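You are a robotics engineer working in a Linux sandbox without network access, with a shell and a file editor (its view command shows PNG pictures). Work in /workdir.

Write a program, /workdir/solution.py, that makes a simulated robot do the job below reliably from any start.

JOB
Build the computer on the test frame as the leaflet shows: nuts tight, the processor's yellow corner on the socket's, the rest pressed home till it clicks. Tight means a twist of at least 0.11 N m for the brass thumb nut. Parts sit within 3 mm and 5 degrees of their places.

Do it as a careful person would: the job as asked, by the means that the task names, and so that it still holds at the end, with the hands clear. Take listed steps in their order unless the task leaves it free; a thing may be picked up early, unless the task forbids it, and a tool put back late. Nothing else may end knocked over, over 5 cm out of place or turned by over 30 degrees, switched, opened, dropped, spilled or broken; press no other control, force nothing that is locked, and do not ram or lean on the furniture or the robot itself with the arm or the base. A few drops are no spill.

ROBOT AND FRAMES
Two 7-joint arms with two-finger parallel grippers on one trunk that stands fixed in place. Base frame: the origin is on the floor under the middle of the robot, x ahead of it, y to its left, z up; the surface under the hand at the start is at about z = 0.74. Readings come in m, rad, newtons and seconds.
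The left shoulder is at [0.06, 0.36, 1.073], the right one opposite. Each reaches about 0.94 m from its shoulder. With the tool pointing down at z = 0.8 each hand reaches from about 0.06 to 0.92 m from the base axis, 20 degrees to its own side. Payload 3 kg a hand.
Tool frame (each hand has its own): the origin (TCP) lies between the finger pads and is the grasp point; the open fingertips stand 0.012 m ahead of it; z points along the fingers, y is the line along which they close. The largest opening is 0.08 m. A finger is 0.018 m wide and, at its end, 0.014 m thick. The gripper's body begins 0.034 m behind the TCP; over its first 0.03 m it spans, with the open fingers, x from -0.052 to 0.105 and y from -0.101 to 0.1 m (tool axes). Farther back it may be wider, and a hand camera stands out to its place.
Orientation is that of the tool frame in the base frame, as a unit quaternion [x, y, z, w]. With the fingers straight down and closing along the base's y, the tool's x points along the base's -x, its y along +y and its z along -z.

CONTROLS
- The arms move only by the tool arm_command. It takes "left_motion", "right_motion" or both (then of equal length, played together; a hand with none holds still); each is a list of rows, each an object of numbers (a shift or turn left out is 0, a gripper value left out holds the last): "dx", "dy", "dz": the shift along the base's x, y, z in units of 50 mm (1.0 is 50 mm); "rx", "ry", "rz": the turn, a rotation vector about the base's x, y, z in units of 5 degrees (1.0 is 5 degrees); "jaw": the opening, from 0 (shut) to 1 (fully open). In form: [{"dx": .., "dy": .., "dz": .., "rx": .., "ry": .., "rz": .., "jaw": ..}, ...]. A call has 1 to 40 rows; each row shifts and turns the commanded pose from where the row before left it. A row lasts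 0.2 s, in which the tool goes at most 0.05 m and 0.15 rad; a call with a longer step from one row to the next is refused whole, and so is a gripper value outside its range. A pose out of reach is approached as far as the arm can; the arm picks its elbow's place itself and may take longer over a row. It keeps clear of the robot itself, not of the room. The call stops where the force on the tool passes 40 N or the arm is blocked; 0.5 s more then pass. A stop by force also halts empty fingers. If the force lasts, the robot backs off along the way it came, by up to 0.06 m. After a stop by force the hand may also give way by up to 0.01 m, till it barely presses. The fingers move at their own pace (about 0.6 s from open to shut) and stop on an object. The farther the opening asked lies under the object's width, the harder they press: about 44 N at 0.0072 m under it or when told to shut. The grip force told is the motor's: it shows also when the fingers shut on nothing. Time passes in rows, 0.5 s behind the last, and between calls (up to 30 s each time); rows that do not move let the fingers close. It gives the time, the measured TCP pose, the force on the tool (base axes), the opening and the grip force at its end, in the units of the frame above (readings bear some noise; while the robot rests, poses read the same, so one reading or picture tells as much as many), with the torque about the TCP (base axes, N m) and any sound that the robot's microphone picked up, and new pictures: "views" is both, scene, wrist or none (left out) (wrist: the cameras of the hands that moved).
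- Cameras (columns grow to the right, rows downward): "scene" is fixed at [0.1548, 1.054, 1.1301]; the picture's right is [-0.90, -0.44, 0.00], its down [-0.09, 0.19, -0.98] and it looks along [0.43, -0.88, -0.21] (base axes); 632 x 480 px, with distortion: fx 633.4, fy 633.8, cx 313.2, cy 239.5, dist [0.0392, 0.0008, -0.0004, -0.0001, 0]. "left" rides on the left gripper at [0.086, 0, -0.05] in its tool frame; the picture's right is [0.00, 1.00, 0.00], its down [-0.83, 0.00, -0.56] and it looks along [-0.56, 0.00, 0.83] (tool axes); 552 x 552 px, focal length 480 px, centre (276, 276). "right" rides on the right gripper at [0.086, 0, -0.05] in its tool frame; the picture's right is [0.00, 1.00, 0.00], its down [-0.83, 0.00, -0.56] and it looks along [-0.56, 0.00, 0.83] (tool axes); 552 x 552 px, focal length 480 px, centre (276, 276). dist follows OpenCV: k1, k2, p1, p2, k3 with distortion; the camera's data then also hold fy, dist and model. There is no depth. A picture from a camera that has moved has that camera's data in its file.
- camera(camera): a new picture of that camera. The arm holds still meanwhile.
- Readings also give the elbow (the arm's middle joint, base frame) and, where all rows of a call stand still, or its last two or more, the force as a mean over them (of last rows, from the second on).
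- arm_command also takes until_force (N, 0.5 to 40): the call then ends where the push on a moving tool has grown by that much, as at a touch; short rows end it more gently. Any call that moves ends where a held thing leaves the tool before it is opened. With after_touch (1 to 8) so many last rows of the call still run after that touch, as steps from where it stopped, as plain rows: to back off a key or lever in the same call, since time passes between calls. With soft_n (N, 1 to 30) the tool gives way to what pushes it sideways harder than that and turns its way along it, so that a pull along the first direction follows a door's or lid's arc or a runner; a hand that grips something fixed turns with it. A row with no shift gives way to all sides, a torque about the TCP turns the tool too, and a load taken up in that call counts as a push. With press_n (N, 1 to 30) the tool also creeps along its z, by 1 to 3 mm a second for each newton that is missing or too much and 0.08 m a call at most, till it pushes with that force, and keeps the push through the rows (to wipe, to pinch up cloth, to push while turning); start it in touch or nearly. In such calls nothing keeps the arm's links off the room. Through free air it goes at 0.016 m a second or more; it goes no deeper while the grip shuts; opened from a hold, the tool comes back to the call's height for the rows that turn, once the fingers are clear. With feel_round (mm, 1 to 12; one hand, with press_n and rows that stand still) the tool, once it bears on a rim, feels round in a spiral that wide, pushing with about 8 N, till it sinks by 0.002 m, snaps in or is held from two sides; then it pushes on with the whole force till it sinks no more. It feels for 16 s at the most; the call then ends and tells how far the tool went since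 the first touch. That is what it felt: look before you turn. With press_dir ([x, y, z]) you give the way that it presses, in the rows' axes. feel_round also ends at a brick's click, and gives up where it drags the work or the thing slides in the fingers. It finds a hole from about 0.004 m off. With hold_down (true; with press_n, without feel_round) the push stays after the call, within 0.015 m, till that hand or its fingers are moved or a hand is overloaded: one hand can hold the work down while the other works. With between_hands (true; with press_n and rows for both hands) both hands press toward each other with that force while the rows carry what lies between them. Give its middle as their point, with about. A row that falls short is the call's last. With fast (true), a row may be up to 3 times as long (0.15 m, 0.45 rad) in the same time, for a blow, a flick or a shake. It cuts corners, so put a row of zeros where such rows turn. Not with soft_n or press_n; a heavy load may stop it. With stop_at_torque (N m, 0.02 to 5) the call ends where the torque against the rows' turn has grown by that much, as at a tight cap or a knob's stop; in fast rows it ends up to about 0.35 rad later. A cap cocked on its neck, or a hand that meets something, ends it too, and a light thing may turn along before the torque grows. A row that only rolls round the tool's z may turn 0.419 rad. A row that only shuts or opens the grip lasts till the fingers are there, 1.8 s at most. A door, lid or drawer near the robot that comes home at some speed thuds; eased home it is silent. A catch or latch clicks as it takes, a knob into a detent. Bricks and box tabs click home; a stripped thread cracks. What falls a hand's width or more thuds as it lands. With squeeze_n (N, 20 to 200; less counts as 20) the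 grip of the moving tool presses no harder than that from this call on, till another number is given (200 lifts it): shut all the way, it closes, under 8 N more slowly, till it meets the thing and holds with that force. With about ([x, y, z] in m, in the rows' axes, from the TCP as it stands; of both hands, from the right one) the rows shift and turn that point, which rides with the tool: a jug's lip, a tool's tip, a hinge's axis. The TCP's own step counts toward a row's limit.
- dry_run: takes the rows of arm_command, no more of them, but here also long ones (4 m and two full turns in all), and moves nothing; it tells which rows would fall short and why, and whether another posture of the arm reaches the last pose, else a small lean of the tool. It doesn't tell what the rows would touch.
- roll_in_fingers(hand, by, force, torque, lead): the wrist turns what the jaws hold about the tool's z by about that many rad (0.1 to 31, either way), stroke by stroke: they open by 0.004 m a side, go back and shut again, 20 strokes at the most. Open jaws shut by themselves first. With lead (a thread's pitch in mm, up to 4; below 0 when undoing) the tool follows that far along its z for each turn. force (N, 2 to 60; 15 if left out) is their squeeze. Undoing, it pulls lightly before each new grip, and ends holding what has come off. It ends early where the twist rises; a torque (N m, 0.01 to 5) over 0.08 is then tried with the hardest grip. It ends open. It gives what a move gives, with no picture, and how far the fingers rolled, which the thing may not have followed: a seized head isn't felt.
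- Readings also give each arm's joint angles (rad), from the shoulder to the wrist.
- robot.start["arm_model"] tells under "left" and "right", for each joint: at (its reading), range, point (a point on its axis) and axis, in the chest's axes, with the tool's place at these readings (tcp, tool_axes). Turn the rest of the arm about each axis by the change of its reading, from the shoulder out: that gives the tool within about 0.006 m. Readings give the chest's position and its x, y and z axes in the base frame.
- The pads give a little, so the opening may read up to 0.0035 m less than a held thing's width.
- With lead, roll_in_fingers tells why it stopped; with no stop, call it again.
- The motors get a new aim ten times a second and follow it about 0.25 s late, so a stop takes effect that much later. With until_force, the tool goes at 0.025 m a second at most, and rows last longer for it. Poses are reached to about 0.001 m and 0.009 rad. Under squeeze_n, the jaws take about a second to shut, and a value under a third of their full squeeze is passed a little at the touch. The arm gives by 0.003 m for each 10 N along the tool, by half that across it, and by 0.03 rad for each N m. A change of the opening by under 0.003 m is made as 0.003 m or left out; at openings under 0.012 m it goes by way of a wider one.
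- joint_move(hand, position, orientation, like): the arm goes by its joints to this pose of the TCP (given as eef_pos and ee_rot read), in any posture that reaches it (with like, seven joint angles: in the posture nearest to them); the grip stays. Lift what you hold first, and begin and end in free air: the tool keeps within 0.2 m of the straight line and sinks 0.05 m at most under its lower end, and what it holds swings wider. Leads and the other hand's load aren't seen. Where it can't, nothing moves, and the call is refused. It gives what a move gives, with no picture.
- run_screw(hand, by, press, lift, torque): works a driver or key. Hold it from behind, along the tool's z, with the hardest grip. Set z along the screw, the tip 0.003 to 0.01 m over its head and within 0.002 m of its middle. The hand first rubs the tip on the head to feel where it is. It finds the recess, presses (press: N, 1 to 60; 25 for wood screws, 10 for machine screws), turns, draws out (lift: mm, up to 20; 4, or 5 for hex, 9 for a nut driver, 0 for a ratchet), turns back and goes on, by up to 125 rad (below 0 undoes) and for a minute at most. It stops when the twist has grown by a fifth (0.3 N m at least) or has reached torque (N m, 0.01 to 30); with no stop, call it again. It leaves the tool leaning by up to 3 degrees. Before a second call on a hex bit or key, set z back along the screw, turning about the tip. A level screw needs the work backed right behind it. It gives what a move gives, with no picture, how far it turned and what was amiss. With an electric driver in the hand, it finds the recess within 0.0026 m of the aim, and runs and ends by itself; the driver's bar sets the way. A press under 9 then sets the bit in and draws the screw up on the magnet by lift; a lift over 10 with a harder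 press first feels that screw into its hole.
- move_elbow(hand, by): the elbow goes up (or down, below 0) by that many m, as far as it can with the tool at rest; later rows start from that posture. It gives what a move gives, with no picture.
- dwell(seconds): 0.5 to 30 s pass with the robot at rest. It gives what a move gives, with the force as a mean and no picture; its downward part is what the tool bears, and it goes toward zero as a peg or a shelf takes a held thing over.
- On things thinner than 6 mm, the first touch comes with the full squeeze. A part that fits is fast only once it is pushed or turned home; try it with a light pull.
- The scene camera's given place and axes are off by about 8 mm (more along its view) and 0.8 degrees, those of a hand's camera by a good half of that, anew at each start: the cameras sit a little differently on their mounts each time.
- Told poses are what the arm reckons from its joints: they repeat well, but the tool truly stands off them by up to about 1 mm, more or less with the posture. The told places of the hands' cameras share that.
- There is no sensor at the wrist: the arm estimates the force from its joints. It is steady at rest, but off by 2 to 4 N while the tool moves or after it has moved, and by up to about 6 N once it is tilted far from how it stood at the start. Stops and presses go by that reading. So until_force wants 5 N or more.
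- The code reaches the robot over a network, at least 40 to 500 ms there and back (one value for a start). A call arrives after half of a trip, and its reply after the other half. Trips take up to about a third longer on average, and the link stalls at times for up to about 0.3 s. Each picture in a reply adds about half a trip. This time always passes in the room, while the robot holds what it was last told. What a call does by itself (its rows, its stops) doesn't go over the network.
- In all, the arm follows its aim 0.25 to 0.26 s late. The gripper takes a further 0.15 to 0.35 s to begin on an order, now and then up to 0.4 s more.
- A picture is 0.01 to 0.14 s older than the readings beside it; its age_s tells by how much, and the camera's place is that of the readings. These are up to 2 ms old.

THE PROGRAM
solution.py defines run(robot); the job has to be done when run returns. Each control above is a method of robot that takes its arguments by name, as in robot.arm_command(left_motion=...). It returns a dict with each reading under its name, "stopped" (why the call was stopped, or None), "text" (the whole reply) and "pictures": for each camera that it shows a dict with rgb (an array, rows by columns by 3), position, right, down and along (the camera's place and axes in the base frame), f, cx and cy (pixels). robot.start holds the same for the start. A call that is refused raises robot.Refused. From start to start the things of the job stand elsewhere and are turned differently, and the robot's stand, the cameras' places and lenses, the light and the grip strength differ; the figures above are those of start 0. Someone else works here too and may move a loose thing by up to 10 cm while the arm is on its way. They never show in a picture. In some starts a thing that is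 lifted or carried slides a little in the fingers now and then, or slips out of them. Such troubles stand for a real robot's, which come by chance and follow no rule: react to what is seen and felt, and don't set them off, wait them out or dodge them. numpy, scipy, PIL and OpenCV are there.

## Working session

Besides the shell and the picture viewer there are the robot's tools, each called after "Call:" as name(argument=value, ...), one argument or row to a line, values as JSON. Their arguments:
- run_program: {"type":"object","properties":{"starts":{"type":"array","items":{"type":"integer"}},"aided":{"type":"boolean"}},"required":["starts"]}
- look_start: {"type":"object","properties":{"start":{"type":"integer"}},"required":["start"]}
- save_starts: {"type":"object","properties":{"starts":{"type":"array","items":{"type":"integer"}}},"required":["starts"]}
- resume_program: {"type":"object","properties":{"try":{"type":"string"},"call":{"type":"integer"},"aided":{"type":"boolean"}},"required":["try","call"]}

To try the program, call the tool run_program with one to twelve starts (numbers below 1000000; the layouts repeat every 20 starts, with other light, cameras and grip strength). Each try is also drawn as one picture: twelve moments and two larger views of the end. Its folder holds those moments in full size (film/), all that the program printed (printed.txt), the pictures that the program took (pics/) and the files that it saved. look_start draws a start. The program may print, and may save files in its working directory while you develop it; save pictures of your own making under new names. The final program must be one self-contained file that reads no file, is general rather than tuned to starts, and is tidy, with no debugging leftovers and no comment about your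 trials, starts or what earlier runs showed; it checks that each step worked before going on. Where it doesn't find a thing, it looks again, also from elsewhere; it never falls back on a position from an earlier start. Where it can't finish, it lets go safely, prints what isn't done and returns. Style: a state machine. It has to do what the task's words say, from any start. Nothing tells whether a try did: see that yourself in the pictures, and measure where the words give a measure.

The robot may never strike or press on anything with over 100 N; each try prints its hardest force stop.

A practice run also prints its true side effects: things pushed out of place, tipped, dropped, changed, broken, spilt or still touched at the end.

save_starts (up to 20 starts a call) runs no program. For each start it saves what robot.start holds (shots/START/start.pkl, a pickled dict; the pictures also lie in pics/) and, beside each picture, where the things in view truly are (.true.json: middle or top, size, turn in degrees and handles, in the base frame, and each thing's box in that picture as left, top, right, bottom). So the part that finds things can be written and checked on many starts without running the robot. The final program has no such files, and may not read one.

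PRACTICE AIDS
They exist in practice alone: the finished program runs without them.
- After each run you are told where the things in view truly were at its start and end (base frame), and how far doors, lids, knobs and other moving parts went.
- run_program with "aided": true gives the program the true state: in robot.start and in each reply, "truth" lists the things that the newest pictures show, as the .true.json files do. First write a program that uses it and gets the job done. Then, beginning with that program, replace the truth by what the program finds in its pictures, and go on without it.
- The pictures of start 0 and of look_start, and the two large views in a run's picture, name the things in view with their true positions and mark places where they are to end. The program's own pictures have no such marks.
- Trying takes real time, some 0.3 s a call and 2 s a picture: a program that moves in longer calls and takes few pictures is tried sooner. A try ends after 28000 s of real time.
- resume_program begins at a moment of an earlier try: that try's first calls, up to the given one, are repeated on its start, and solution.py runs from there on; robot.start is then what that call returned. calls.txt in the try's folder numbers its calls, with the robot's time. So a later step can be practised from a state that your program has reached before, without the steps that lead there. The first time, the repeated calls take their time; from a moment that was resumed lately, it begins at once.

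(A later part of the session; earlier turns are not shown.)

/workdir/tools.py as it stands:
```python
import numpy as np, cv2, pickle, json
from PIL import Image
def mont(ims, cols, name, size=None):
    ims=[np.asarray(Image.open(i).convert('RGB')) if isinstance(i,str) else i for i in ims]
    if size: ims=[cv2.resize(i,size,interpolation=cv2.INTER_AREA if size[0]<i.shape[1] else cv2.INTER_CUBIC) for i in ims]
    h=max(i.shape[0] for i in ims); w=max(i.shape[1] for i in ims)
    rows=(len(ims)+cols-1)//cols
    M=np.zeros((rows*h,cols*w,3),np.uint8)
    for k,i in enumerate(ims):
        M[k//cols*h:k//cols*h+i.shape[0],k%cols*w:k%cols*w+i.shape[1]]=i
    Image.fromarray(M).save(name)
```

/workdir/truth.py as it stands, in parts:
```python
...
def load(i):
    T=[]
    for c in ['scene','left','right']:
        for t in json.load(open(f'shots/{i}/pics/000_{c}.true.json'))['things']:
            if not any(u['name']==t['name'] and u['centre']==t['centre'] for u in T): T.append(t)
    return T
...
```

View /workdir/tmp/a.png

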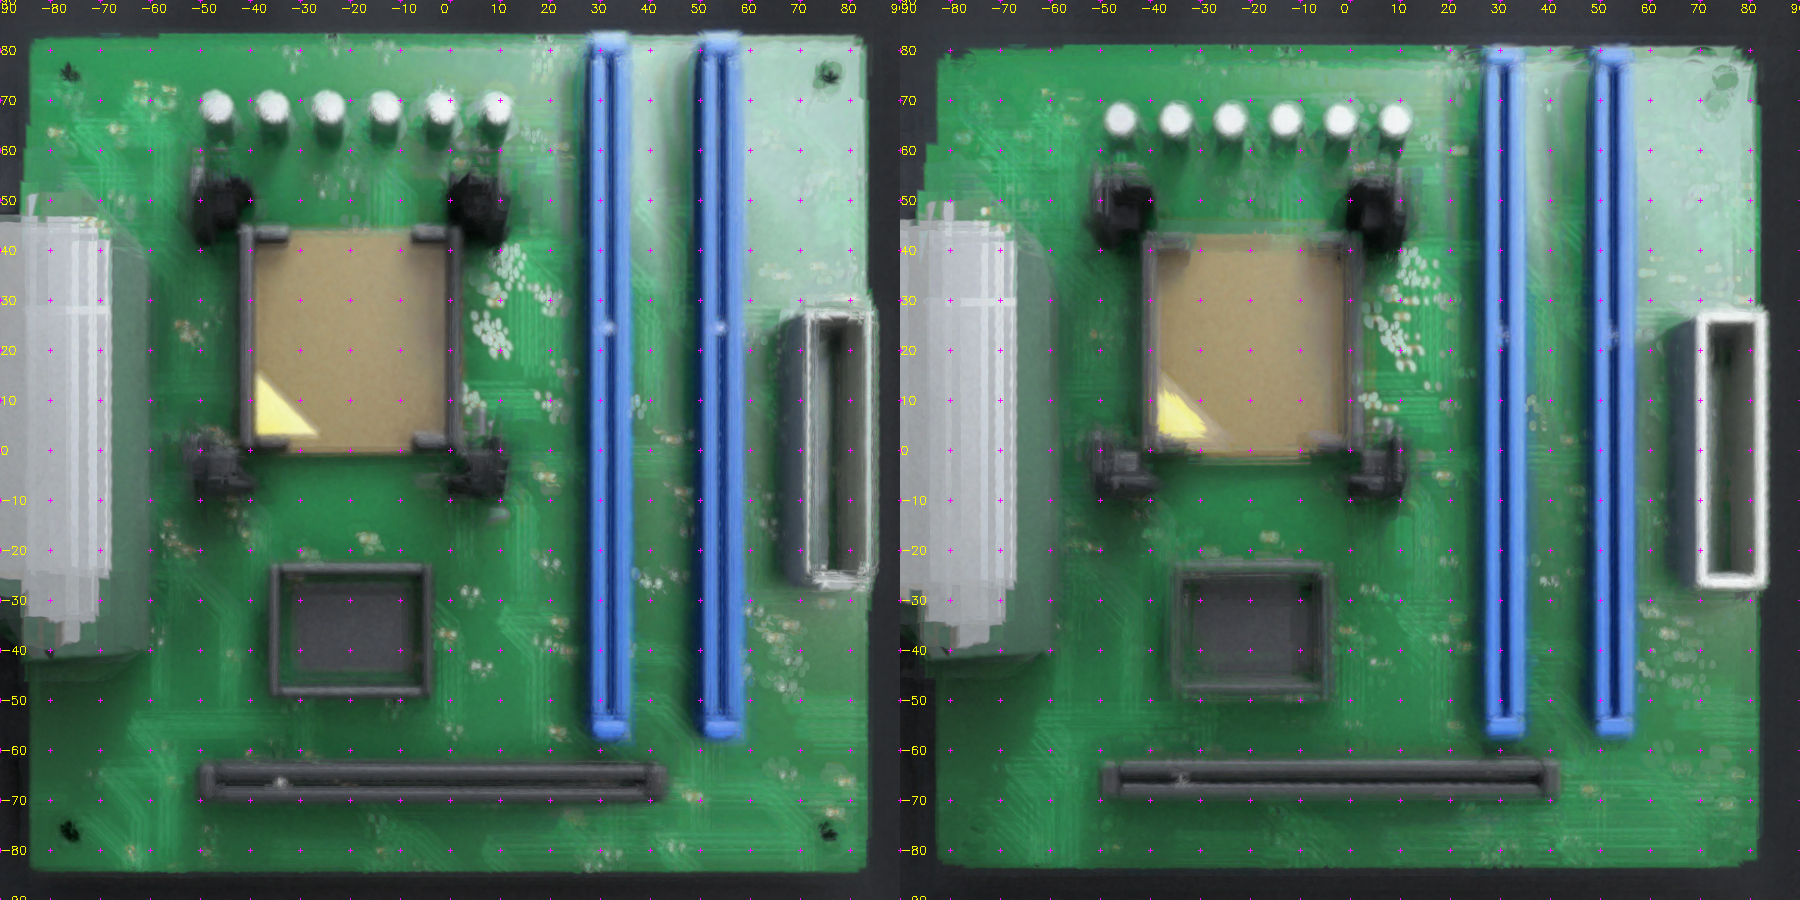

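```bash
cd /workdir; mkdir -p src; cat > src/10_geometry.py <<'E'
import cv2
import numpy as np
from scipy.spatial.transform import Rotation

MM = 0.001
UP = np.array([0.0, 0.0, 1.0])


# ---------------------------------------------------------------- geometry

def pose(position=(0, 0, 0), rotation=np.eye(3)):
    matrix = np.eye(4)
    matrix[:3, :3] = rotation
    matrix[:3, 3] = position
    return matrix


def turn(axis, degrees):
    return Rotation.from_euler(axis, degrees, degrees=True).as_matrix()


def spin(vector):
    return Rotation.from_rotvec(vector).as_matrix()


def offset(x=0.0, y=0.0, z=0.0, yaw=0.0):
    """A pose given in millimetres and degrees."""
    return pose(np.array([x, y, z]) * MM, turn("z", yaw))


def inverse(matrix):
    return pose(-matrix[:3, :3].T @ matrix[:3, 3], matrix[:3, :3].T)


def apply(matrix, points):
    return points @ matrix[:3, :3].T + matrix[:3, 3]


def nudged(matrix, twist):
    """The pose shifted and turned about its own origin, along the outer axes."""
    return pose(matrix[:3, 3] + twist[:3], spin(twist[3:]) @ matrix[:3, :3])


def difference(goal, start):
    """The twist that nudges start into goal."""
    rotation = Rotation.from_matrix(goal[:3, :3] @ start[:3, :3].T)
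    return np.r_[goal[:3, 3] - start[:3, 3], rotation.as_rotvec()]


def raised(matrix, height):
    return pose(matrix[:3, 3] + UP * height, matrix[:3, :3])


def heading(vector):
    return np.degrees(np.arctan2(vector[1], vector[0]))


def wrap(degrees, period=360.0):
    return (degrees + period / 2) % period - period / 2


def spread(*values):
    """Three lengths in millimetres and three angles in degrees as a twist."""
    return np.r_[np.array(values[:3]) * MM, np.radians(values[3:])]


# ---------------------------------------------------------------- shapes (mm)

def box(x, y, size_x, size_y, low, high):
    return np.array([[x - size_x / 2, y - size_y / 2, low], [x + size_x / 2, y + size_y / 2, high]], float)


def loop(*corners):
    return [(corners[i - 1], corners[i]) for i in range(len(corners))]


def rim(solid, level=1):
    """The upper (or lower) four edges of a box."""
    (x0, y0, _), (x1, y1, _) = solid
    z = solid[level][2]
    return loop((x0, y0, z), (x1, y0, z), (x1, y1, z), (x0, y1, z))


def wire(solid):
    top, bottom = rim(solid), rim(solid, 0)
    return top + bottom + [(a[0], b[0]) for a, b in zip(top, bottom)]


def rectangle(x, y, size_x, size_y, z):
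    return rim(box(x, y, size_x, size_y, z, z))


def circle(x, y, radius, z, count=16):
    """Short tangents all round a level circle."""
    lines = []
    for angle in np.arange(count) * 2 * np.pi / count:
        c, s = np.cos(angle), np.sin(angle)
        middle, half = np.array([x + radius * c, y + radius * s, z]), np.array([-s, c, 0]) * 0.1
        lines.append((middle - half, middle + half))
    return lines


class Shape:
    """What a thing looks like: boxes that hide what is behind them and edges."""

    def __init__(self, solids, lines, step=2.5):
        self.solids = np.array(solids, float).reshape(-1, 2, 3) * MM
        points, tangents, line = [], [], []
        for k, (start, end) in enumerate(np.array(lines, float)):
            length = np.linalg.norm(end - start)
            count = max(1, int(length / step + 0.01))
            points += [start + (end - start) * (i + 0.5) / count for i in range(count)]
            tangents += [(end - start) / length] * count
            line += [k] * count
        self.points, self.tangents, self.line = np.array(points) * MM, np.array(tangents), np.array(line)


def hidden(points, eye, solids, margin=-0.15 * MM):
    """Which points have one of the boxes between them and the eye (all in one frame)."""
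    if not len(solids):
        return np.zeros(len(points), bool)
    ray = eye - points
    scale = 1 / np.where(np.abs(ray) < 1e-9, 1e-9, ray)
    a = (solids[:, None, 0] - margin - points) * scale
    b = (solids[:, None, 1] + margin - points) * scale
    enter, leave = np.minimum(a, b).max(2), np.maximum(a, b).min(2)
    return ((enter < leave) & (leave > 0) & (enter < 1)).any(0)
E
cat > src/30_vision.py <<'E'


# ---------------------------------------------------------------- vision

CAMERA = pose((0.086, 0.0, -0.05), np.array([[0, 1, 0], [-0.8264, 0, -0.5631], [-0.5631, 0, 0.8264]]).T)
MOUNT_SPREAD = spread(3, 3, 3, 0.4, 0.4, 0.4)
POSTURE_SPREAD = spread(0.3, 0.3, 0.3, 0.04, 0.04, 0.04)
RESTING = spread(30, 30, 0.5, 0.3, 0.3, 30)
FREE = spread(30, 30, 30, 30, 30, 30)


def finger_boxes(opening):
    half = opening / 2 / MM
    boxes = []
    for side in (-1, 1):
        boxes += [box(0, side * (half + 7), 19, 15, -10, 13), box(0, side * (half + 14), 23, 27, -40, -6)]
    return np.array(boxes) * MM


def sample(image, pixels):
    flat = pixels.reshape(-1, pixels.shape[-2], 2).astype(np.float32)
    values = cv2.remap(image, flat, None, cv2.INTER_LINEAR, borderMode=cv2.BORDER_CONSTANT)
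    return values.reshape(pixels.shape[:-1] + image.shape[2:])


class Mount:
    """How a hand's camera truly sits, against how it is told."""

    def __init__(self):
        self.error = np.eye(4)


class View:
    """One picture of a hand's camera."""

    def __init__(self, picture, mount, opening):
        axes = np.array([picture["right"], picture["down"], picture["along"]]).T
        self.told = pose(picture["position"], Rotation.from_matrix(axes).as_matrix())
        self.tool = self.told @ inverse(CAMERA)
        self.mount, self.fingers = mount, finger_boxes(opening)
        self.focal, self.centre = picture["f"], np.array([picture["cx"], picture["cy"]]) - 0.5
        self.rgb = np.asarray(picture["rgb"])
        self.size = np.array(self.rgb.shape[1::-1])
        smooth = cv2.GaussianBlur(self.rgb.astype(np.float32), (0, 0), 0.8)
        light = cv2.GaussianBlur(smooth.mean(2), (0, 0), 4)[..., None] + 40
        self.gx = cv2.Sobel(smooth, -1, 1, 0, scale=1 / 8) / light
        self.gy = cv2.Sobel(smooth, -1, 0, 1, scale=1 / 8) / light

    @property
    def eye(self):
        return self.told @ self.mount.error

    def pixels(self, local):
        return local[..., :2] / np.maximum(local[..., 2:], 0.01) * self.focal + self.centre

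    def project(self, points):
        return self.pixels(apply(inverse(self.eye), points))

    def sees(self, points, bodies=()):
        """Which of these points are in the picture, and behind neither fingers nor bodies."""
        pixels, eye = self.project(points), self.eye[:3, 3]
        seen = ((pixels > 4) & (pixels < self.size - 5)).all(-1)
        for solids, place in [(self.fingers, self.tool)] + [(b.shape.solids, b.pose) for b in bodies]:
            back = inverse(place)
            seen[seen] = ~hidden(apply(back, points[seen]), apply(back, eye), solids)
        return seen


class Body:
    """A shape at a pose."""

    def __init__(self, shape, place):
        self.shape, self.pose = shape, place
        self.support = 0.0


def find_edges(view, eye, body, seen, reach):
    """For the body's seen edge points: how far off the picture's nearest strong edge lies."""
    world = apply(body.pose, body.shape.points[seen])
    local = apply(inverse(eye), world)
    at = view.pixels(local)
    along = view.pixels(local + body.shape.tangents[seen] @ body.pose[:3, :3].T @ eye[:3, :3] * 1e-4) - at
    along /= np.linalg.norm(along, axis=1, keepdims=True) + 1e-12
    normal = np.c_[-along[:, 1], along[:, 0]]
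    steps = np.arange(-reach - 0.5, reach + 0.6, 0.5)
    across = 0
    for slide in (-1.5, 0, 1.5):
        spots = (at + slide * along)[:, None] + steps[:, None] * normal[:, None]
        across = across + sample(view.gx, spots) * normal[:, None, :1] + sample(view.gy, spots) * normal[:, None, 1:]
    strength = np.linalg.norm(across, axis=2) / 3
    middle, before, after = strength[:, 1:-1], strength[:, :-2], strength[:, 2:]
    peaks = middle * (middle >= before) * (middle > after) * np.exp(-0.5 * (steps[1:-1] / reach) ** 2)
    best, rows = peaks.argmax(1), np.arange(len(at))
    m, b, a = middle[rows, best], before[rows, best], after[rows, best]
    shift = steps[1:-1][best] + 0.25 * np.clip((a - b) / np.maximum(2 * m - a - b, 1e-9), -1, 1)
    weight = (peaks[rows, best] > 0) * m ** 2 / (m ** 2 + 0.04 ** 2)
    pull = np.c_[normal, -(normal * local[:, :2]).sum(1) / local[:, 2]] * view.focal / local[:, 2:]
    return world, local, pull, shift, weight


def adjust(bodies, views, spreads, others=(), axes=np.eye(3), reaches=(4, 3, 2, 1.5, 1.5), calibrate=False):
    """Moves the bodies, and with calibrate the camera's mount, till the edges lie on the pictures'."""
    mount, starts = views[0].mount, [body.pose for body in bodies]
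    slack = np.zeros((len(views), 6))
    first_view = 6 + 6 * len(bodies)
    size = first_view + 6 * len(views)
    both = np.kron(np.eye(2), axes)
    prior = np.zeros((size, size))
    prior[:6, :6] = np.diag((MOUNT_SPREAD * (1 if calibrate else 1e-4)) ** -2)
    for i, sigma in enumerate(spreads):
        prior[6 + 6 * i:12 + 6 * i, 6 + 6 * i:12 + 6 * i] = both @ np.diag(sigma ** -2) @ both.T
    prior[first_view:, first_view:] = np.diag(np.tile(POSTURE_SPREAD * (1 if len(views) > 1 else 1e-3), len(views)) ** -2)
    everything = list(bodies) + list(others)
    seen = [[view.sees(apply(b.pose, b.shape.points), everything) for b in bodies] for view in views]
    for reach in reaches:
        state = np.r_[difference(mount.error, np.eye(4)),
                      np.ravel([difference(b.pose, s) for b, s in zip(bodies, starts)]), slack.ravel()]
        matrix, vector = prior.copy(), -prior @ state
        agreed, counted = np.zeros(len(bodies)), np.zeros(len(bodies))
        for v, view in enumerate(views):
            eye = view.eye @ nudged(np.eye(4), slack[v])
            for i, body in enumerate(bodies):
                if seen[v][i].sum() < 4:
                    continue
                world, local, pull, shift, weight = find_edges(view, eye, body, seen[v][i], reach)
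                weight = weight / (1 + (shift / (0.45 * reach)) ** 2) ** 2
                outer = pull @ eye[:3, :3].T
                by_eye = -np.c_[pull, np.cross(local, pull)]
                jacobian = np.c_[by_eye, outer, np.cross(world - body.pose[:3, 3], outer), by_eye]
                columns = np.r_[0:6, 6 + 6 * i:12 + 6 * i, first_view + 6 * v:first_view + 6 * v + 6]
                matrix[np.ix_(columns, columns)] += jacobian.T @ (jacobian * weight[:, None])
                vector[columns] += jacobian.T @ (weight * shift)
                agreed[i] += weight.sum()
                counted[i] += len(weight)
        step = np.linalg.solve(matrix, vector)
        if calibrate:
            mount.error = nudged(mount.error, step[:6])
        for i, body in enumerate(bodies):
            body.pose = nudged(body.pose, step[6 + 6 * i:12 + 6 * i])
            body.support = agreed[i] / max(counted[i], 10)
        slack += step[first_view:].reshape(-1, 6)
    return slack
E
cat > fitdims.py <<'E'
from tools import *
for f in ['10_geometry','30_vision']: exec(open(f'/workdir/src/{f}.py').read())
def draw(view,bodies,zoom=2,crop=None,slack=None,others=()):
    im=cv2.resize(view.rgb,None,fx=zoom,fy=zoom,interpolation=cv2.INTER_CUBIC)
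    eye=view.eye if slack is None else view.eye@nudged(np.eye(4),slack)
    allp=[]
    for b in bodies:
        P=apply(b.pose,b.shape.points); s=view.sees(P,list(bodies)+list(others)); u=(view.pixels(apply(inverse(eye),P[s]))+0.5)*zoom-0.5; allp.append(u)
        for x,y in u: cv2.circle(im,(int(round(x*16)),int(round(y*16))),14,(255,0,255),-1,cv2.LINE_AA,4)
    if crop:
        u=np.concatenate(allp); c=((u.min(0)+u.max(0))/2).astype(int) if len(u) else np.array([276*zoom]*2); c=np.clip(c,crop//2,552*zoom-crop//2); im=im[c[1]-crop//2:c[1]+crop//2,c[0]-crop//2:c[0]+crop//2]
    return im
def dims(fn,par,groups,fixed=(),its=4,sig=1.0,reach=(3,2,1.5,1.5),free=FREE):
    """groups: list of (body, views, others); per-view pose freedom is small"""
    keys=[k for k in par if k not in fixed]; par=dict(par); p0=dict(par)
    for it in range(its):
        solids,lines=fn(**par); sh=Shape(solids,lines)
        def pts(pp):
            L=np.array(fn(**pp)[1],float); out=[]
            for k in range(len(L)):
                n=(sh.line==k).sum(); out+=[L[k,0]+(L[k,1]-L[k,0])*(i+0.5)/n for i in range(n)]
            return np.array(out)
        D=np.stack([(pts({**par,k:par[k]+0.01})-pts(par))/0.01*MM for k in keys],-1)
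        K=len(keys); A=np.eye(K)/sig**2; g=-np.array([par[k]-p0[k] for k in keys])/sig**2
        stat=np.zeros((len(lines),3))
        for body,views,others in groups:
            body.shape=sh; sl=adjust([body],views,[free],others,reaches=(reach[min(it,3)],)*2)
            n=K+6+6*len(views); M=np.zeros((n,n)); r=np.zeros(n)
            M[K:K+6,K:K+6]=np.diag(free**-2); M[K+6:,K+6:]=np.diag(np.tile(POSTURE_SPREAD,len(views))**-2); r[K+6:]=-M[K+6:,K+6:]@sl.ravel()
            for v,view in enumerate(views):
                s=view.sees(apply(body.pose,sh.points),[body]+list(others))
                if s.sum()<4: continue
                eye=view.eye@nudged(np.eye(4),sl[v]); R=reach[min(it,3)]
                world,local,pull,shift,w=find_edges(view,eye,body,s,R); w=w/(1+(shift/(0.45*R))**2)**2
                o=pull@eye[:3,:3].T
                J=np.c_[np.einsum('ni,nik->nk',o@body.pose[:3,:3],D[s]),o,np.cross(world-body.pose[:3,3],o),-pull,-np.cross(local,pull)]
                c=np.r_[0:K+6,K+6+6*v:K+12+6*v]; M[np.ix_(c,c)]+=J.T@(J*w[:,None]); r[c]+=J.T@(w*shift)
                np.add.at(stat,sh.line[s],np.c_[w*0+1,w,w*shift])
            X=np.linalg.solve(M[K:,K:],np.c_[M[K:,:K],r[K:]]); A+=M[:K,:K]-M[:K,K:]@X[:,:K]; g+=r[:K]-M[:K,K:]@X[:,K]
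        d=np.linalg.solve(A,g)
        for k,x in zip(keys,d): par[k]+=x
    sd=np.sqrt(np.diag(np.linalg.inv(A)))
    print(' '.join(f'{k}={par[k]:.2f}'+(f'(±{s:.2f})' if s>0.12 else '') for k,s in zip(keys,sd)),'| support',[round(b.support,2) for b,_,_ in groups][:8])
    return par,stat
E
cat > fb.py <<'E'
from fitdims import *
S=pickle.load(open('runs/003_start10/shots.pkl','rb'))
x=pickle.load(open('tmp/ba0.pkl','rb'))
m=Mount(); m.error=nudged(np.eye(4),x[:6]); V=[View(s,m,0.08) for s in S[:16]]
def board(size,hole,hr,r1,r2,ry,rl,rw,rh,rg,rgz,px,py,pl,pw,ph,wx,wy,wl,ww,wh,wil,wiw,cx,cy,cl,cw,ch,cil,ciw,sx,sy,sw,sl,sh,si,sf,ix,iy,il,iw,ih,kx,ky,kd,kr,kh,bo,bh,bl,t0,t1,tx,ty):
    pcb=box(0,0,size,size,-1.6,0); rams=[box(r,ry,rw,rl,0,rh) for r in (r1,r2)]; pci=box(px,py,pl,pw,0,ph); pwr=box(wx,wy,ww,wl,0,wh)
    io=box(ix,iy,iw,il,0,ih); chip=box(cx,cy,cl,cw,0,ch); sock=box(sx,sy,sw,sl,0,sh)
    L=rim(pcb)+rim(pci)+rim(pwr)+rectangle(wx,wy,wiw,wil,wh)+rim(io)+rim(chip)+rectangle(cx,cy,cil,ciw,ch)+rim(sock)[0::2]
    for r in rams: L+=rim(r)
    for r in (r1,r2): L+=rectangle(r,ry,rg,rl-10,rgz)[0::2]
    L+=rectangle(sx,sy,si,si,sf)[0::2]
    L+=loop((tx,ty,sf),(tx+t0,ty,sf),(tx,ty+t1,sf))
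    brk=[]
    for a in (-1,1):
        for b in (-1,1):
            L+=circle(a*hole,b*hole,hr,0,12)
            L+=[((sx+a*bo,sy+b*bo,bh),(sx+a*(bo-bl),sy+b*bo,bh)),((sx+a*bo,sy+b*bo,bh),(sx+a*bo,sy+b*(bo-bl),bh))]
            brk.append(box(sx+a*(bo-bl/2),sy+b*(bo-bl/2),bl,bl,0,bh))
    for k in range(6): L+=circle(kx+k*kd,ky,kr,kh,8)
    return [pcb,pci,pwr,io,chip,box(sx,sy,sw,sl,0,sf)]+rams+brk,L
par=dict(size=170,hole=77,hr=2.7,r1=31,r2=53,ry=12,rl=139,rw=8,rh=7,rg=2.2,rgz=6,px=-4,py=-66,pl=92,pw=7.5,ph=7,wx=75.5,wy=0,wl=55,ww=14,wh=10,wil=50,wiw=9.5,cx=-20,cy=-36,cl=32,cw=26,ch=4.5,cil=28.5,ciw=22.5,sx=-20,sy=22,sw=44,sl=44,sh=5.5,si=39,sf=3,ix=-73,iy=2,il=84,iw=24,ih=32,kx=-46,ky=66,kd=11,kr=3,kh=8,bo=31,bh=14,bl=11,t0=12,t1=12,tx=-38.5,ty=3.5)
B=Body(Shape(*board(**par)),pose(x[6:9],turn('z',np.degrees(x[9]))))
if __name__=='__main__':
  for k in range(2):
    par,stat=dims(board,par,[(B,V[:13],())],its=4)
    sl=adjust([B],V[:13],[FREE],calibrate=True); print(difference(m.error,np.eye(4))*1e3, B.pose[:3,3], np.degrees(Rotation.from_matrix(B.pose[:3,:3]).as_euler('xyz')))
  print(np.round(sl*1e3,1).std(0))
  pickle.dump((m.error,par),open('tmp/fb.pkl','wb'))
  mont([draw(V[i],[B],2,900,sl[i]) for i in (1,9)],2,'tmp/a.png')
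E
time python3 fb.py
```

```text
size=174.59(±0.19) hole=79.07 hr=2.93 r1=32.46 r2=55.10 ry=11.79(±0.21) rl=142.13(±0.40) rw=8.27 rh=6.48(±0.17) rg=2.20(±1.00) rgz=6.00(±1.00) px=-4.03(±0.27) py=-67.78 pl=93.72(±0.48) pw=7.46 ph=8.75(±0.21) wx=78.11(±0.12) wy=-0.60(±0.20) wl=55.78(±0.41) ww=14.50(±0.14) wh=9.85(±0.21) wil=50.54(±0.54) wiw=9.44(±0.15) cx=-20.38 cy=-37.37 cl=33.12(±0.22) cw=26.60(±0.17) ch=5.14(±0.21) cil=29.71(±0.21) ciw=23.32(±0.18) sx=-20.28 sy=22.05(±0.16) sw=45.71(±0.18) sl=44.00(±1.00) sh=4.51(±0.28) si=40.64(±0.19) sf=2.28(±0.27) ix=-74.79(±0.13) iy=1.66(±0.14) il=87.11(±0.24) iw=25.76(±0.13) ih=31.88(±0.21) kx=-46.44(±0.21) ky=67.53(±0.16) kd=11.31 kr=3.13 kh=8.06(±0.26) bo=31.82 bh=14.12(±0.27) bl=11.00(±1.00) t0=12.28(±0.75) t1=12.06(±0.61) tx=-39.27(±0.32) ty=3.14(±0.21) | support [np.float64(0.1)]
[ 3.96584274  2.62536338 -1.24189181  1.86514097 -0.91999879 -8.98164338] [0.39885377 0.26829392 0.73897935] [  0.5364911   -0.6421575  -84.75215229]
size=178.46(±0.19) hole=80.88 hr=3.09 r1=33.57 r2=56.71 ry=11.89(±0.18) rl=144.58(±0.36) rw=8.42 rh=5.85(±0.16) rg=2.21 rgz=5.80(±0.16) px=-4.30(±0.43) py=-68.88 pl=94.40(±0.68) pw=7.42 ph=10.59(±0.25) wx=80.10(±0.13) wy=-0.97(±0.18) wl=56.79(±0.40) ww=14.83(±0.16) wh=9.59(±0.22) wil=51.60(±0.49) wiw=9.87(±0.16) cx=-20.62 cy=-38.55 cl=33.88(±0.22) cw=27.02(±0.16) ch=5.83(±0.20) cil=30.62(±0.23) ciw=23.83(±0.17) sx=-20.60 sy=22.27(±0.18) sw=47.18(±0.19) sl=44.00(±1.00) sh=3.64(±0.30) si=41.79(±0.21) sf=1.44(±0.30) ix=-76.18(±0.13) iy=1.45(±0.14) il=89.44(±0.23) iw=26.42(±0.12) ih=31.82(±0.22) kx=-47.38(±0.22) ky=69.12(±0.16) kd=11.61 kr=3.20 kh=8.07(±0.31) bo=32.75 bh=14.04(±0.33) bl=11.00(±1.00) t0=12.92(±0.64) t1=12.09(±0.65) tx=-39.69(±0.34) ty=2.90(±0.23) | support [np.float64(0.11)]
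[ 4.22642379  2.58443636 -1.19633328  1.68968868 -1.96286824 -7.09637899] [0.38671432 0.25532416 0.72264067] [  0.89235328  -1.30685154 -88.55775418]
[0.06153846 0.06793662 0.05547002 0.09166443 0.06617173 0.07297564]
real	0m8.728s
user	0m9.872s
sys	0m0.332s
```

View /workdir/tmp/a.png

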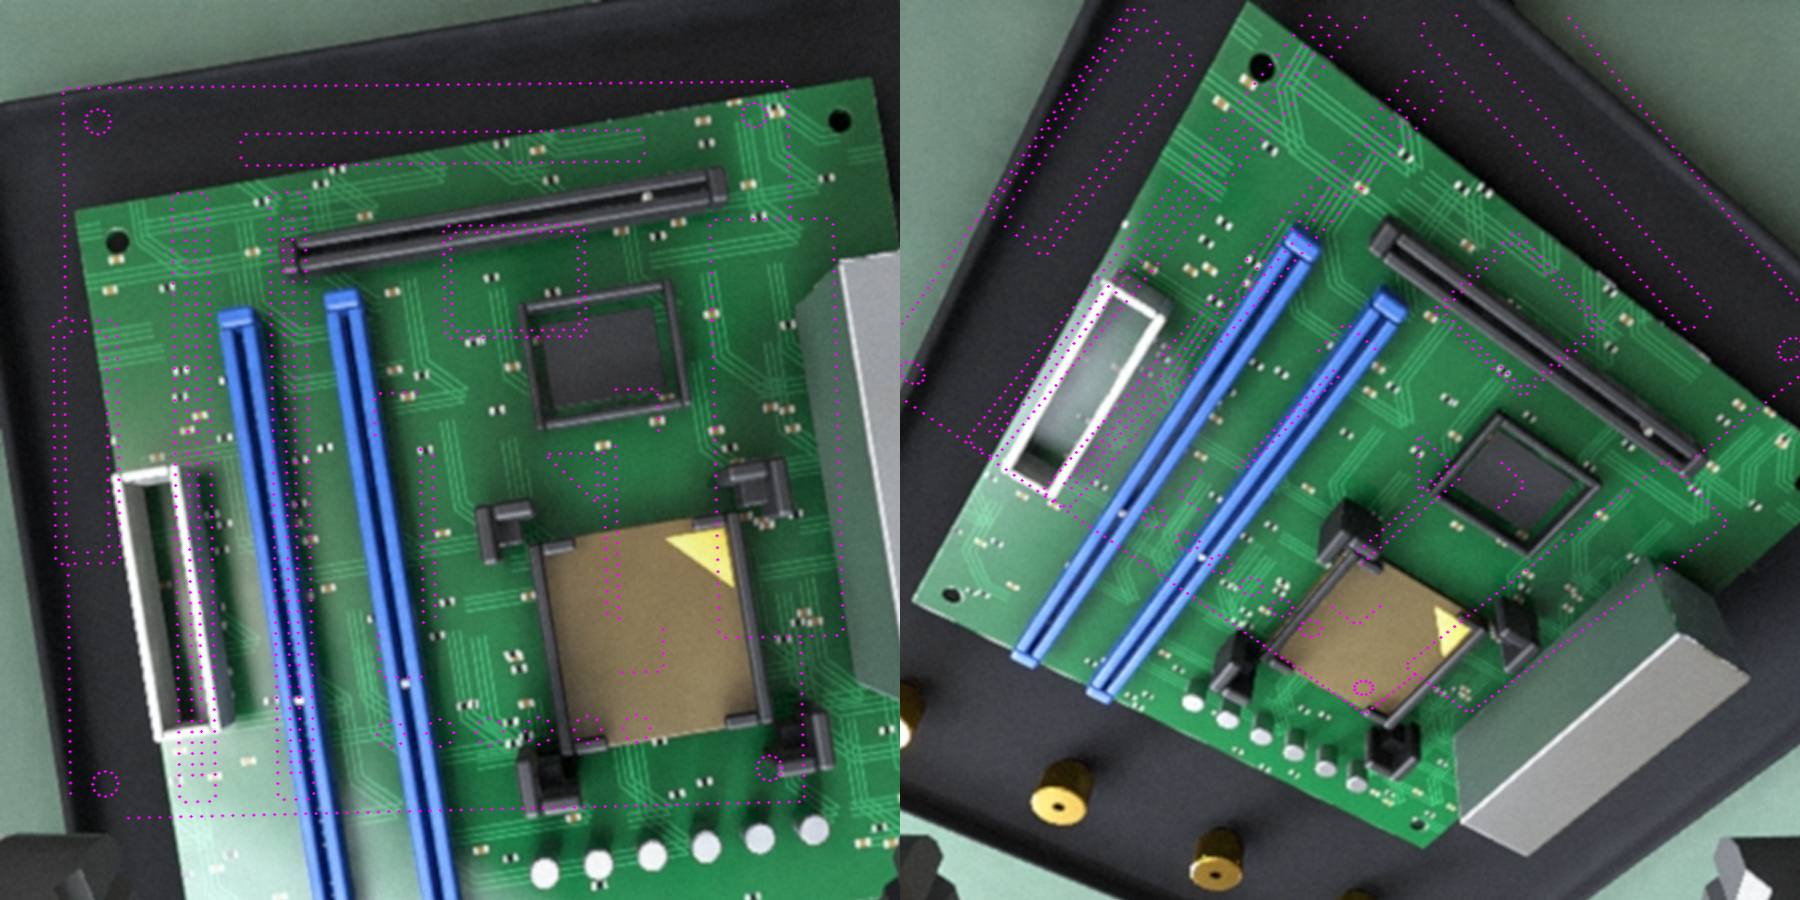

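```bash
cd /workdir; sed -i 's/state = np.r_\[difference(mount.error, np.eye(4)),/state = np.r_[difference(mount.error, np.eye(4)) * calibrate,/' src/30_vision.py; sed -i 's/\[round(b.support,2) for/[round(float(b.support),2) for/' fitdims.py; python3 fb.py | tail -3
```

```text
size=170.77(±0.15) hole=77.16 hr=2.23 r1=31.12 r2=53.17 ry=12.23 rl=138.65(±0.18) rw=7.13 rh=6.77 rg=2.20(±1.00) rgz=6.00(±1.00) px=-3.69 py=-65.77 pl=92.03(±0.19) pw=6.85 ph=6.33 wx=75.16 wy=-0.03 wl=54.77 ww=13.89 wh=9.97 wil=50.42(±0.14) wiw=9.43 cx=-19.89 cy=-35.65 cl=32.03 cw=26.19 ch=4.44 cil=29.13 ciw=23.09 sx=-19.89 sy=22.45 sw=43.26 sl=44.00(±1.00) sh=5.40 si=37.86 sf=3.74 ix=-73.29 iy=1.71 il=83.93(±0.15) iw=23.97 ih=31.42 kx=-46.02 ky=66.26 kd=11.02 kr=2.88 kh=7.64 bo=30.55 bh=14.60 bl=11.00(±1.00) t0=12.89(±0.21) t1=12.93(±0.21) tx=-38.87 ty=3.06 | support [0.63]
[ 5.29765244  2.75307614 -0.99503012  2.68697428 -6.4616502  -0.73657396] [0.41017911 0.28170751 0.75431106] [-5.25513584e-02  8.26798569e-02 -8.06930515e+01]
[0.26311741 0.26017745 0.28284271 0.33282012 0.36794648 0.75447384]
```

View /workdir/tmp/a.png

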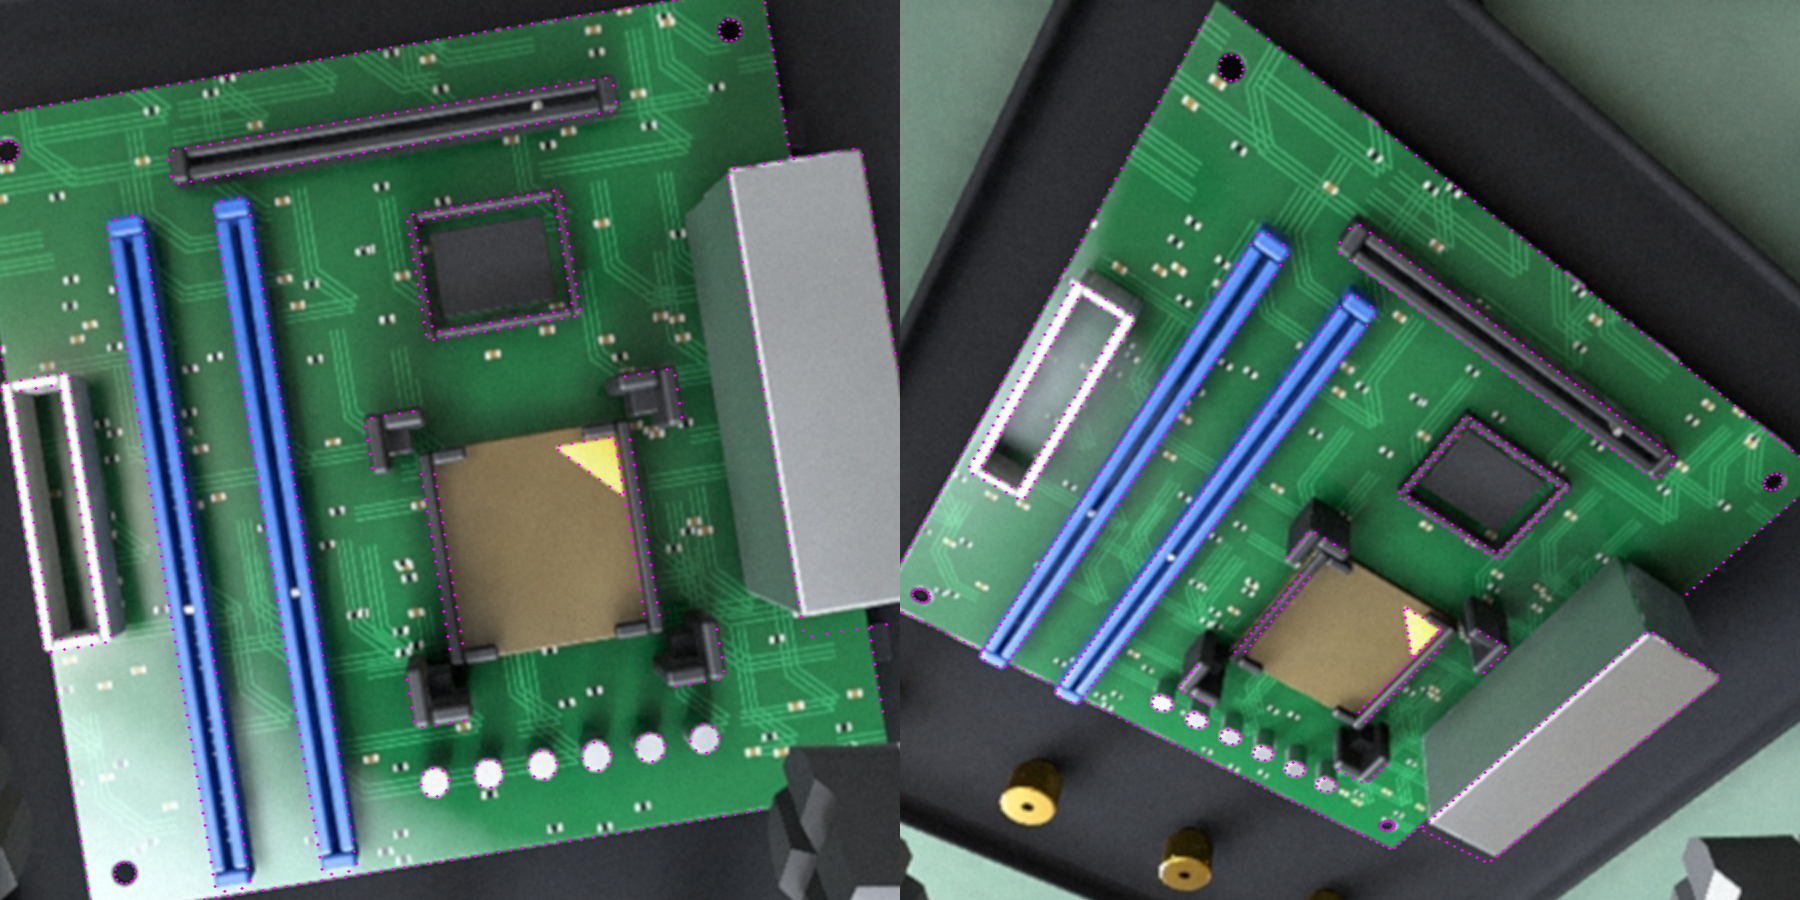

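```bash
cd /workdir; cat > fp.py <<'E'
from fitdims import *
from scipy.optimize import least_squares
S=pickle.load(open('runs/004_start10/shots.pkl','rb'))+pickle.load(open('runs/003_start10/shots.pkl','rb'))[16:]
m=Mount(); V=[View(s,m,0.08) for s in S]
def cpu(a,t,l,h,m0,m1,n0,n1):
    pcb=box(0,0,a,a,0,t); lid=box(0,0,l,l,t,h)
    return [pcb,lid],rim(pcb)+rim(lid)+[((-m0,-m1,h),(-m1,-m0,h))]+[((-n0,-n1,t),(-n1,-n0,t))]
def sink(a,p,w,h,bo,bh,bl,b0):
    L=[]
    for i in range(-4,5):
        for j in range(-4,5):
            if abs(i)+abs(j)<7 and (i+j)%2==0: L+=rectangle(i*p,j*p,w,w,h)
    so=[box(0,0,a,a,0,h)]
    for s in (-1,1):
        for t in (-1,1):
            L+=[((s*bo,t*bo,bh),(s*(bo-bl),t*bo,bh)),((s*bo,t*bo,bh),(s*bo,t*(bo-bl),bh)),((s*a/2,t*a/2,0),(s*a/2,t*a/2,h-3))]
            so+=[box(s*(bo-bl/2),t*(bo-1),bl,2,b0,bh),box(s*(bo-1),t*(bo-bl/2),2,bl,b0,bh)]
    return so,L+rim(so[0],0)
def fan(a,h,r,hr,hh):
    b=box(0,0,a,a,0,h); return [b[:]*[1,1,0.9]],rim(b)+rim(b,0)+wire(b)[8:]+circle(0,0,r,h,32)+circle(0,0,hr,hh,16)
def cool(a,b,h,p,w):
    s=box(0,0,a,b,0,h); L=wire(s)[4:]
    for i in range(-3,4): L+=rectangle(i*p,0,w,b,h)
    return [s],L
def pwr(w,l,z0,h,pw,pl):
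    a=box(0,0,w,l,z0,h); b=box(0,0,pw,pl,0,z0); return [a,b],wire(a)+wire(b)[4:]
def ram(w,l,h,z0,y0,y1,lz):
    a=box(0,0,w,l,z0,h); L=rim(a)+wire(a)[8:]
    for y in (y0,y1): L+=[((-w/2,y,h),(w/2,y,h))]+[((s*w/2,y,lz),(s*w/2,y,h)) for s in (-1,1)]
    return [a],L+[((s*w/2,y0,lz),(s*w/2,y1,lz)) for s in (-1,1)]
def gpu(px0,px1,py0,py1,pz0,ph,sx0,sx1,sy0,sz0,sh,bx0,bx1,by0,by1,bz0,bh,fx,fz,fr):
    p=np.array([[px0,py0,pz0],[px1,py1,ph]]); s=np.array([[sx0,sy0,sz0],[sx1,py0,sh]]); b=np.array([[bx0,by0,bz0],[bx1,by1,bh]])
    L=wire(p)+wire(s)+wire(b)
    for (a,c) in circle(fx,fz,fr,sy0-0.2,24): L.append((a[[0,2,1]],c[[0,2,1]]))
    return [p,s,b],L
M={'cpu':(cpu,dict(a=37.5,t=2,l=29,h=5,m0=14,m1=3,n0=18.5,n1=13.5),offset(355,-324,753,-88)),
'sink':(sink,dict(a=52,p=6,w=4,h=30,bo=28,bh=36,bl=11,b0=28),offset(359,-399,744,-88)),
'fan':(fan,dict(a=50,h=15,r=23,hr=8.5,hh=14),offset(449,-397,744,-88)),
'cool':(cool,dict(a=28,b=22,h=16,p=4.33,w=2),offset(518,-224,744,-88)),
'pwr':(pwr,dict(w=12,l=52,z0=10,h=34,pw=9,pl=50),offset(419,-294,750,101)@pose((0,0,0),turn('y',90))@offset(z=-17)),
'ram':(ram,dict(w=6,l=133,h=33,z0=6,y0=30,y1=60,lz=14),offset(388,-218,744,-88)),
'ram2':(ram,dict(w=6,l=133,h=33,z0=6,y0=30,y1=60,lz=14),offset(389,-258,744,-88)),
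'gpu':(gpu,dict(px0=-59,px1=60,py0=3.5,py1=8,pz0=10,ph=70,sx0=-50,sx1=52,sy0=-8,sz0=14,sh=68,bx0=-60,bx1=-59,by0=-9,by1=8,bz0=12,bh=72,fx=12,fz=42,fr=20),offset(550,-354,744,-88))}
B={k:Body(Shape(*f(**p)),T) for k,(f,p,T) in M.items()}
if __name__=='__main__':
    obs=[]
    for v,s in zip(V,S):
        if s['tag'] not in('cpu','fan','cool'): continue
        jxx,jyy,jxy=(v.gx**2).sum(2),(v.gy**2).sum(2),(v.gx*v.gy).sum(2); E=jxx+jyy
        F=cv2.GaussianBlur(np.dstack([jxx-jyy,2*jxy])/(np.sqrt(E)*(np.sqrt(cv2.GaussianBlur(E,(0,0),3))+0.03)+1e-9)[...,None],(0,0),1)
        b=B[s['tag']]; P=apply(b.pose,b.shape.points); k=v.sees(P,[b]); u=v.project(P[k]); t=v.project(P[k]+b.shape.tangents[k]@b.pose[:3,:3].T*1e-4)-u
        a=2*np.arctan2(t[:,0],-t[:,1]); g=np.mgrid[-24:25,-24:25].reshape(2,-1).T
        sc=(sample(F,u[None]+g[:,None])*np.c_[np.cos(a),np.sin(a)]).sum(2).mean(1)
        obs.append((v,P[k].mean(0),v.project(P[k].mean(0))+g[sc.argmax()]))
    def f(x):
        m.error=nudged(np.eye(4),x); return np.r_[np.concatenate([v.project(P)-u for v,P,u in obs]),x/MOUNT_SPREAD]
    r=least_squares(f,np.zeros(6),x_scale=1e-3,loss='soft_l1'); f(r.x); print(r.x*1e3,np.median(abs(r.fun)))
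    bs=[B[k] for k in('cpu','fan','cool')]
    for i in range(2): sl=adjust(bs,V[::2],[FREE]*3,[b for b in B.values() if b not in bs],calibrate=True,reaches=(5,4,3,2))
    print(difference(m.error,np.eye(4))*1e3)
    pickle.dump(m.error,open('tmp/fp_m.pkl','wb'))
    mont([draw(V[i],list(B.values()),2,620) for i in (2,13,36,38,56,59)],3,'tmp/a.png')
E
time python3 fp.py
```

```text
[ 1.14512585  1.26341234 -3.09000041 -9.49424327  3.63727155 -2.95375888] 0.819259095174715
[-0.34954019  2.34596691 -0.81892256 -0.87025381 12.15631405 -2.78232156]
real	0m6.530s
user	0m5.540s
sys	0m1.136s
```

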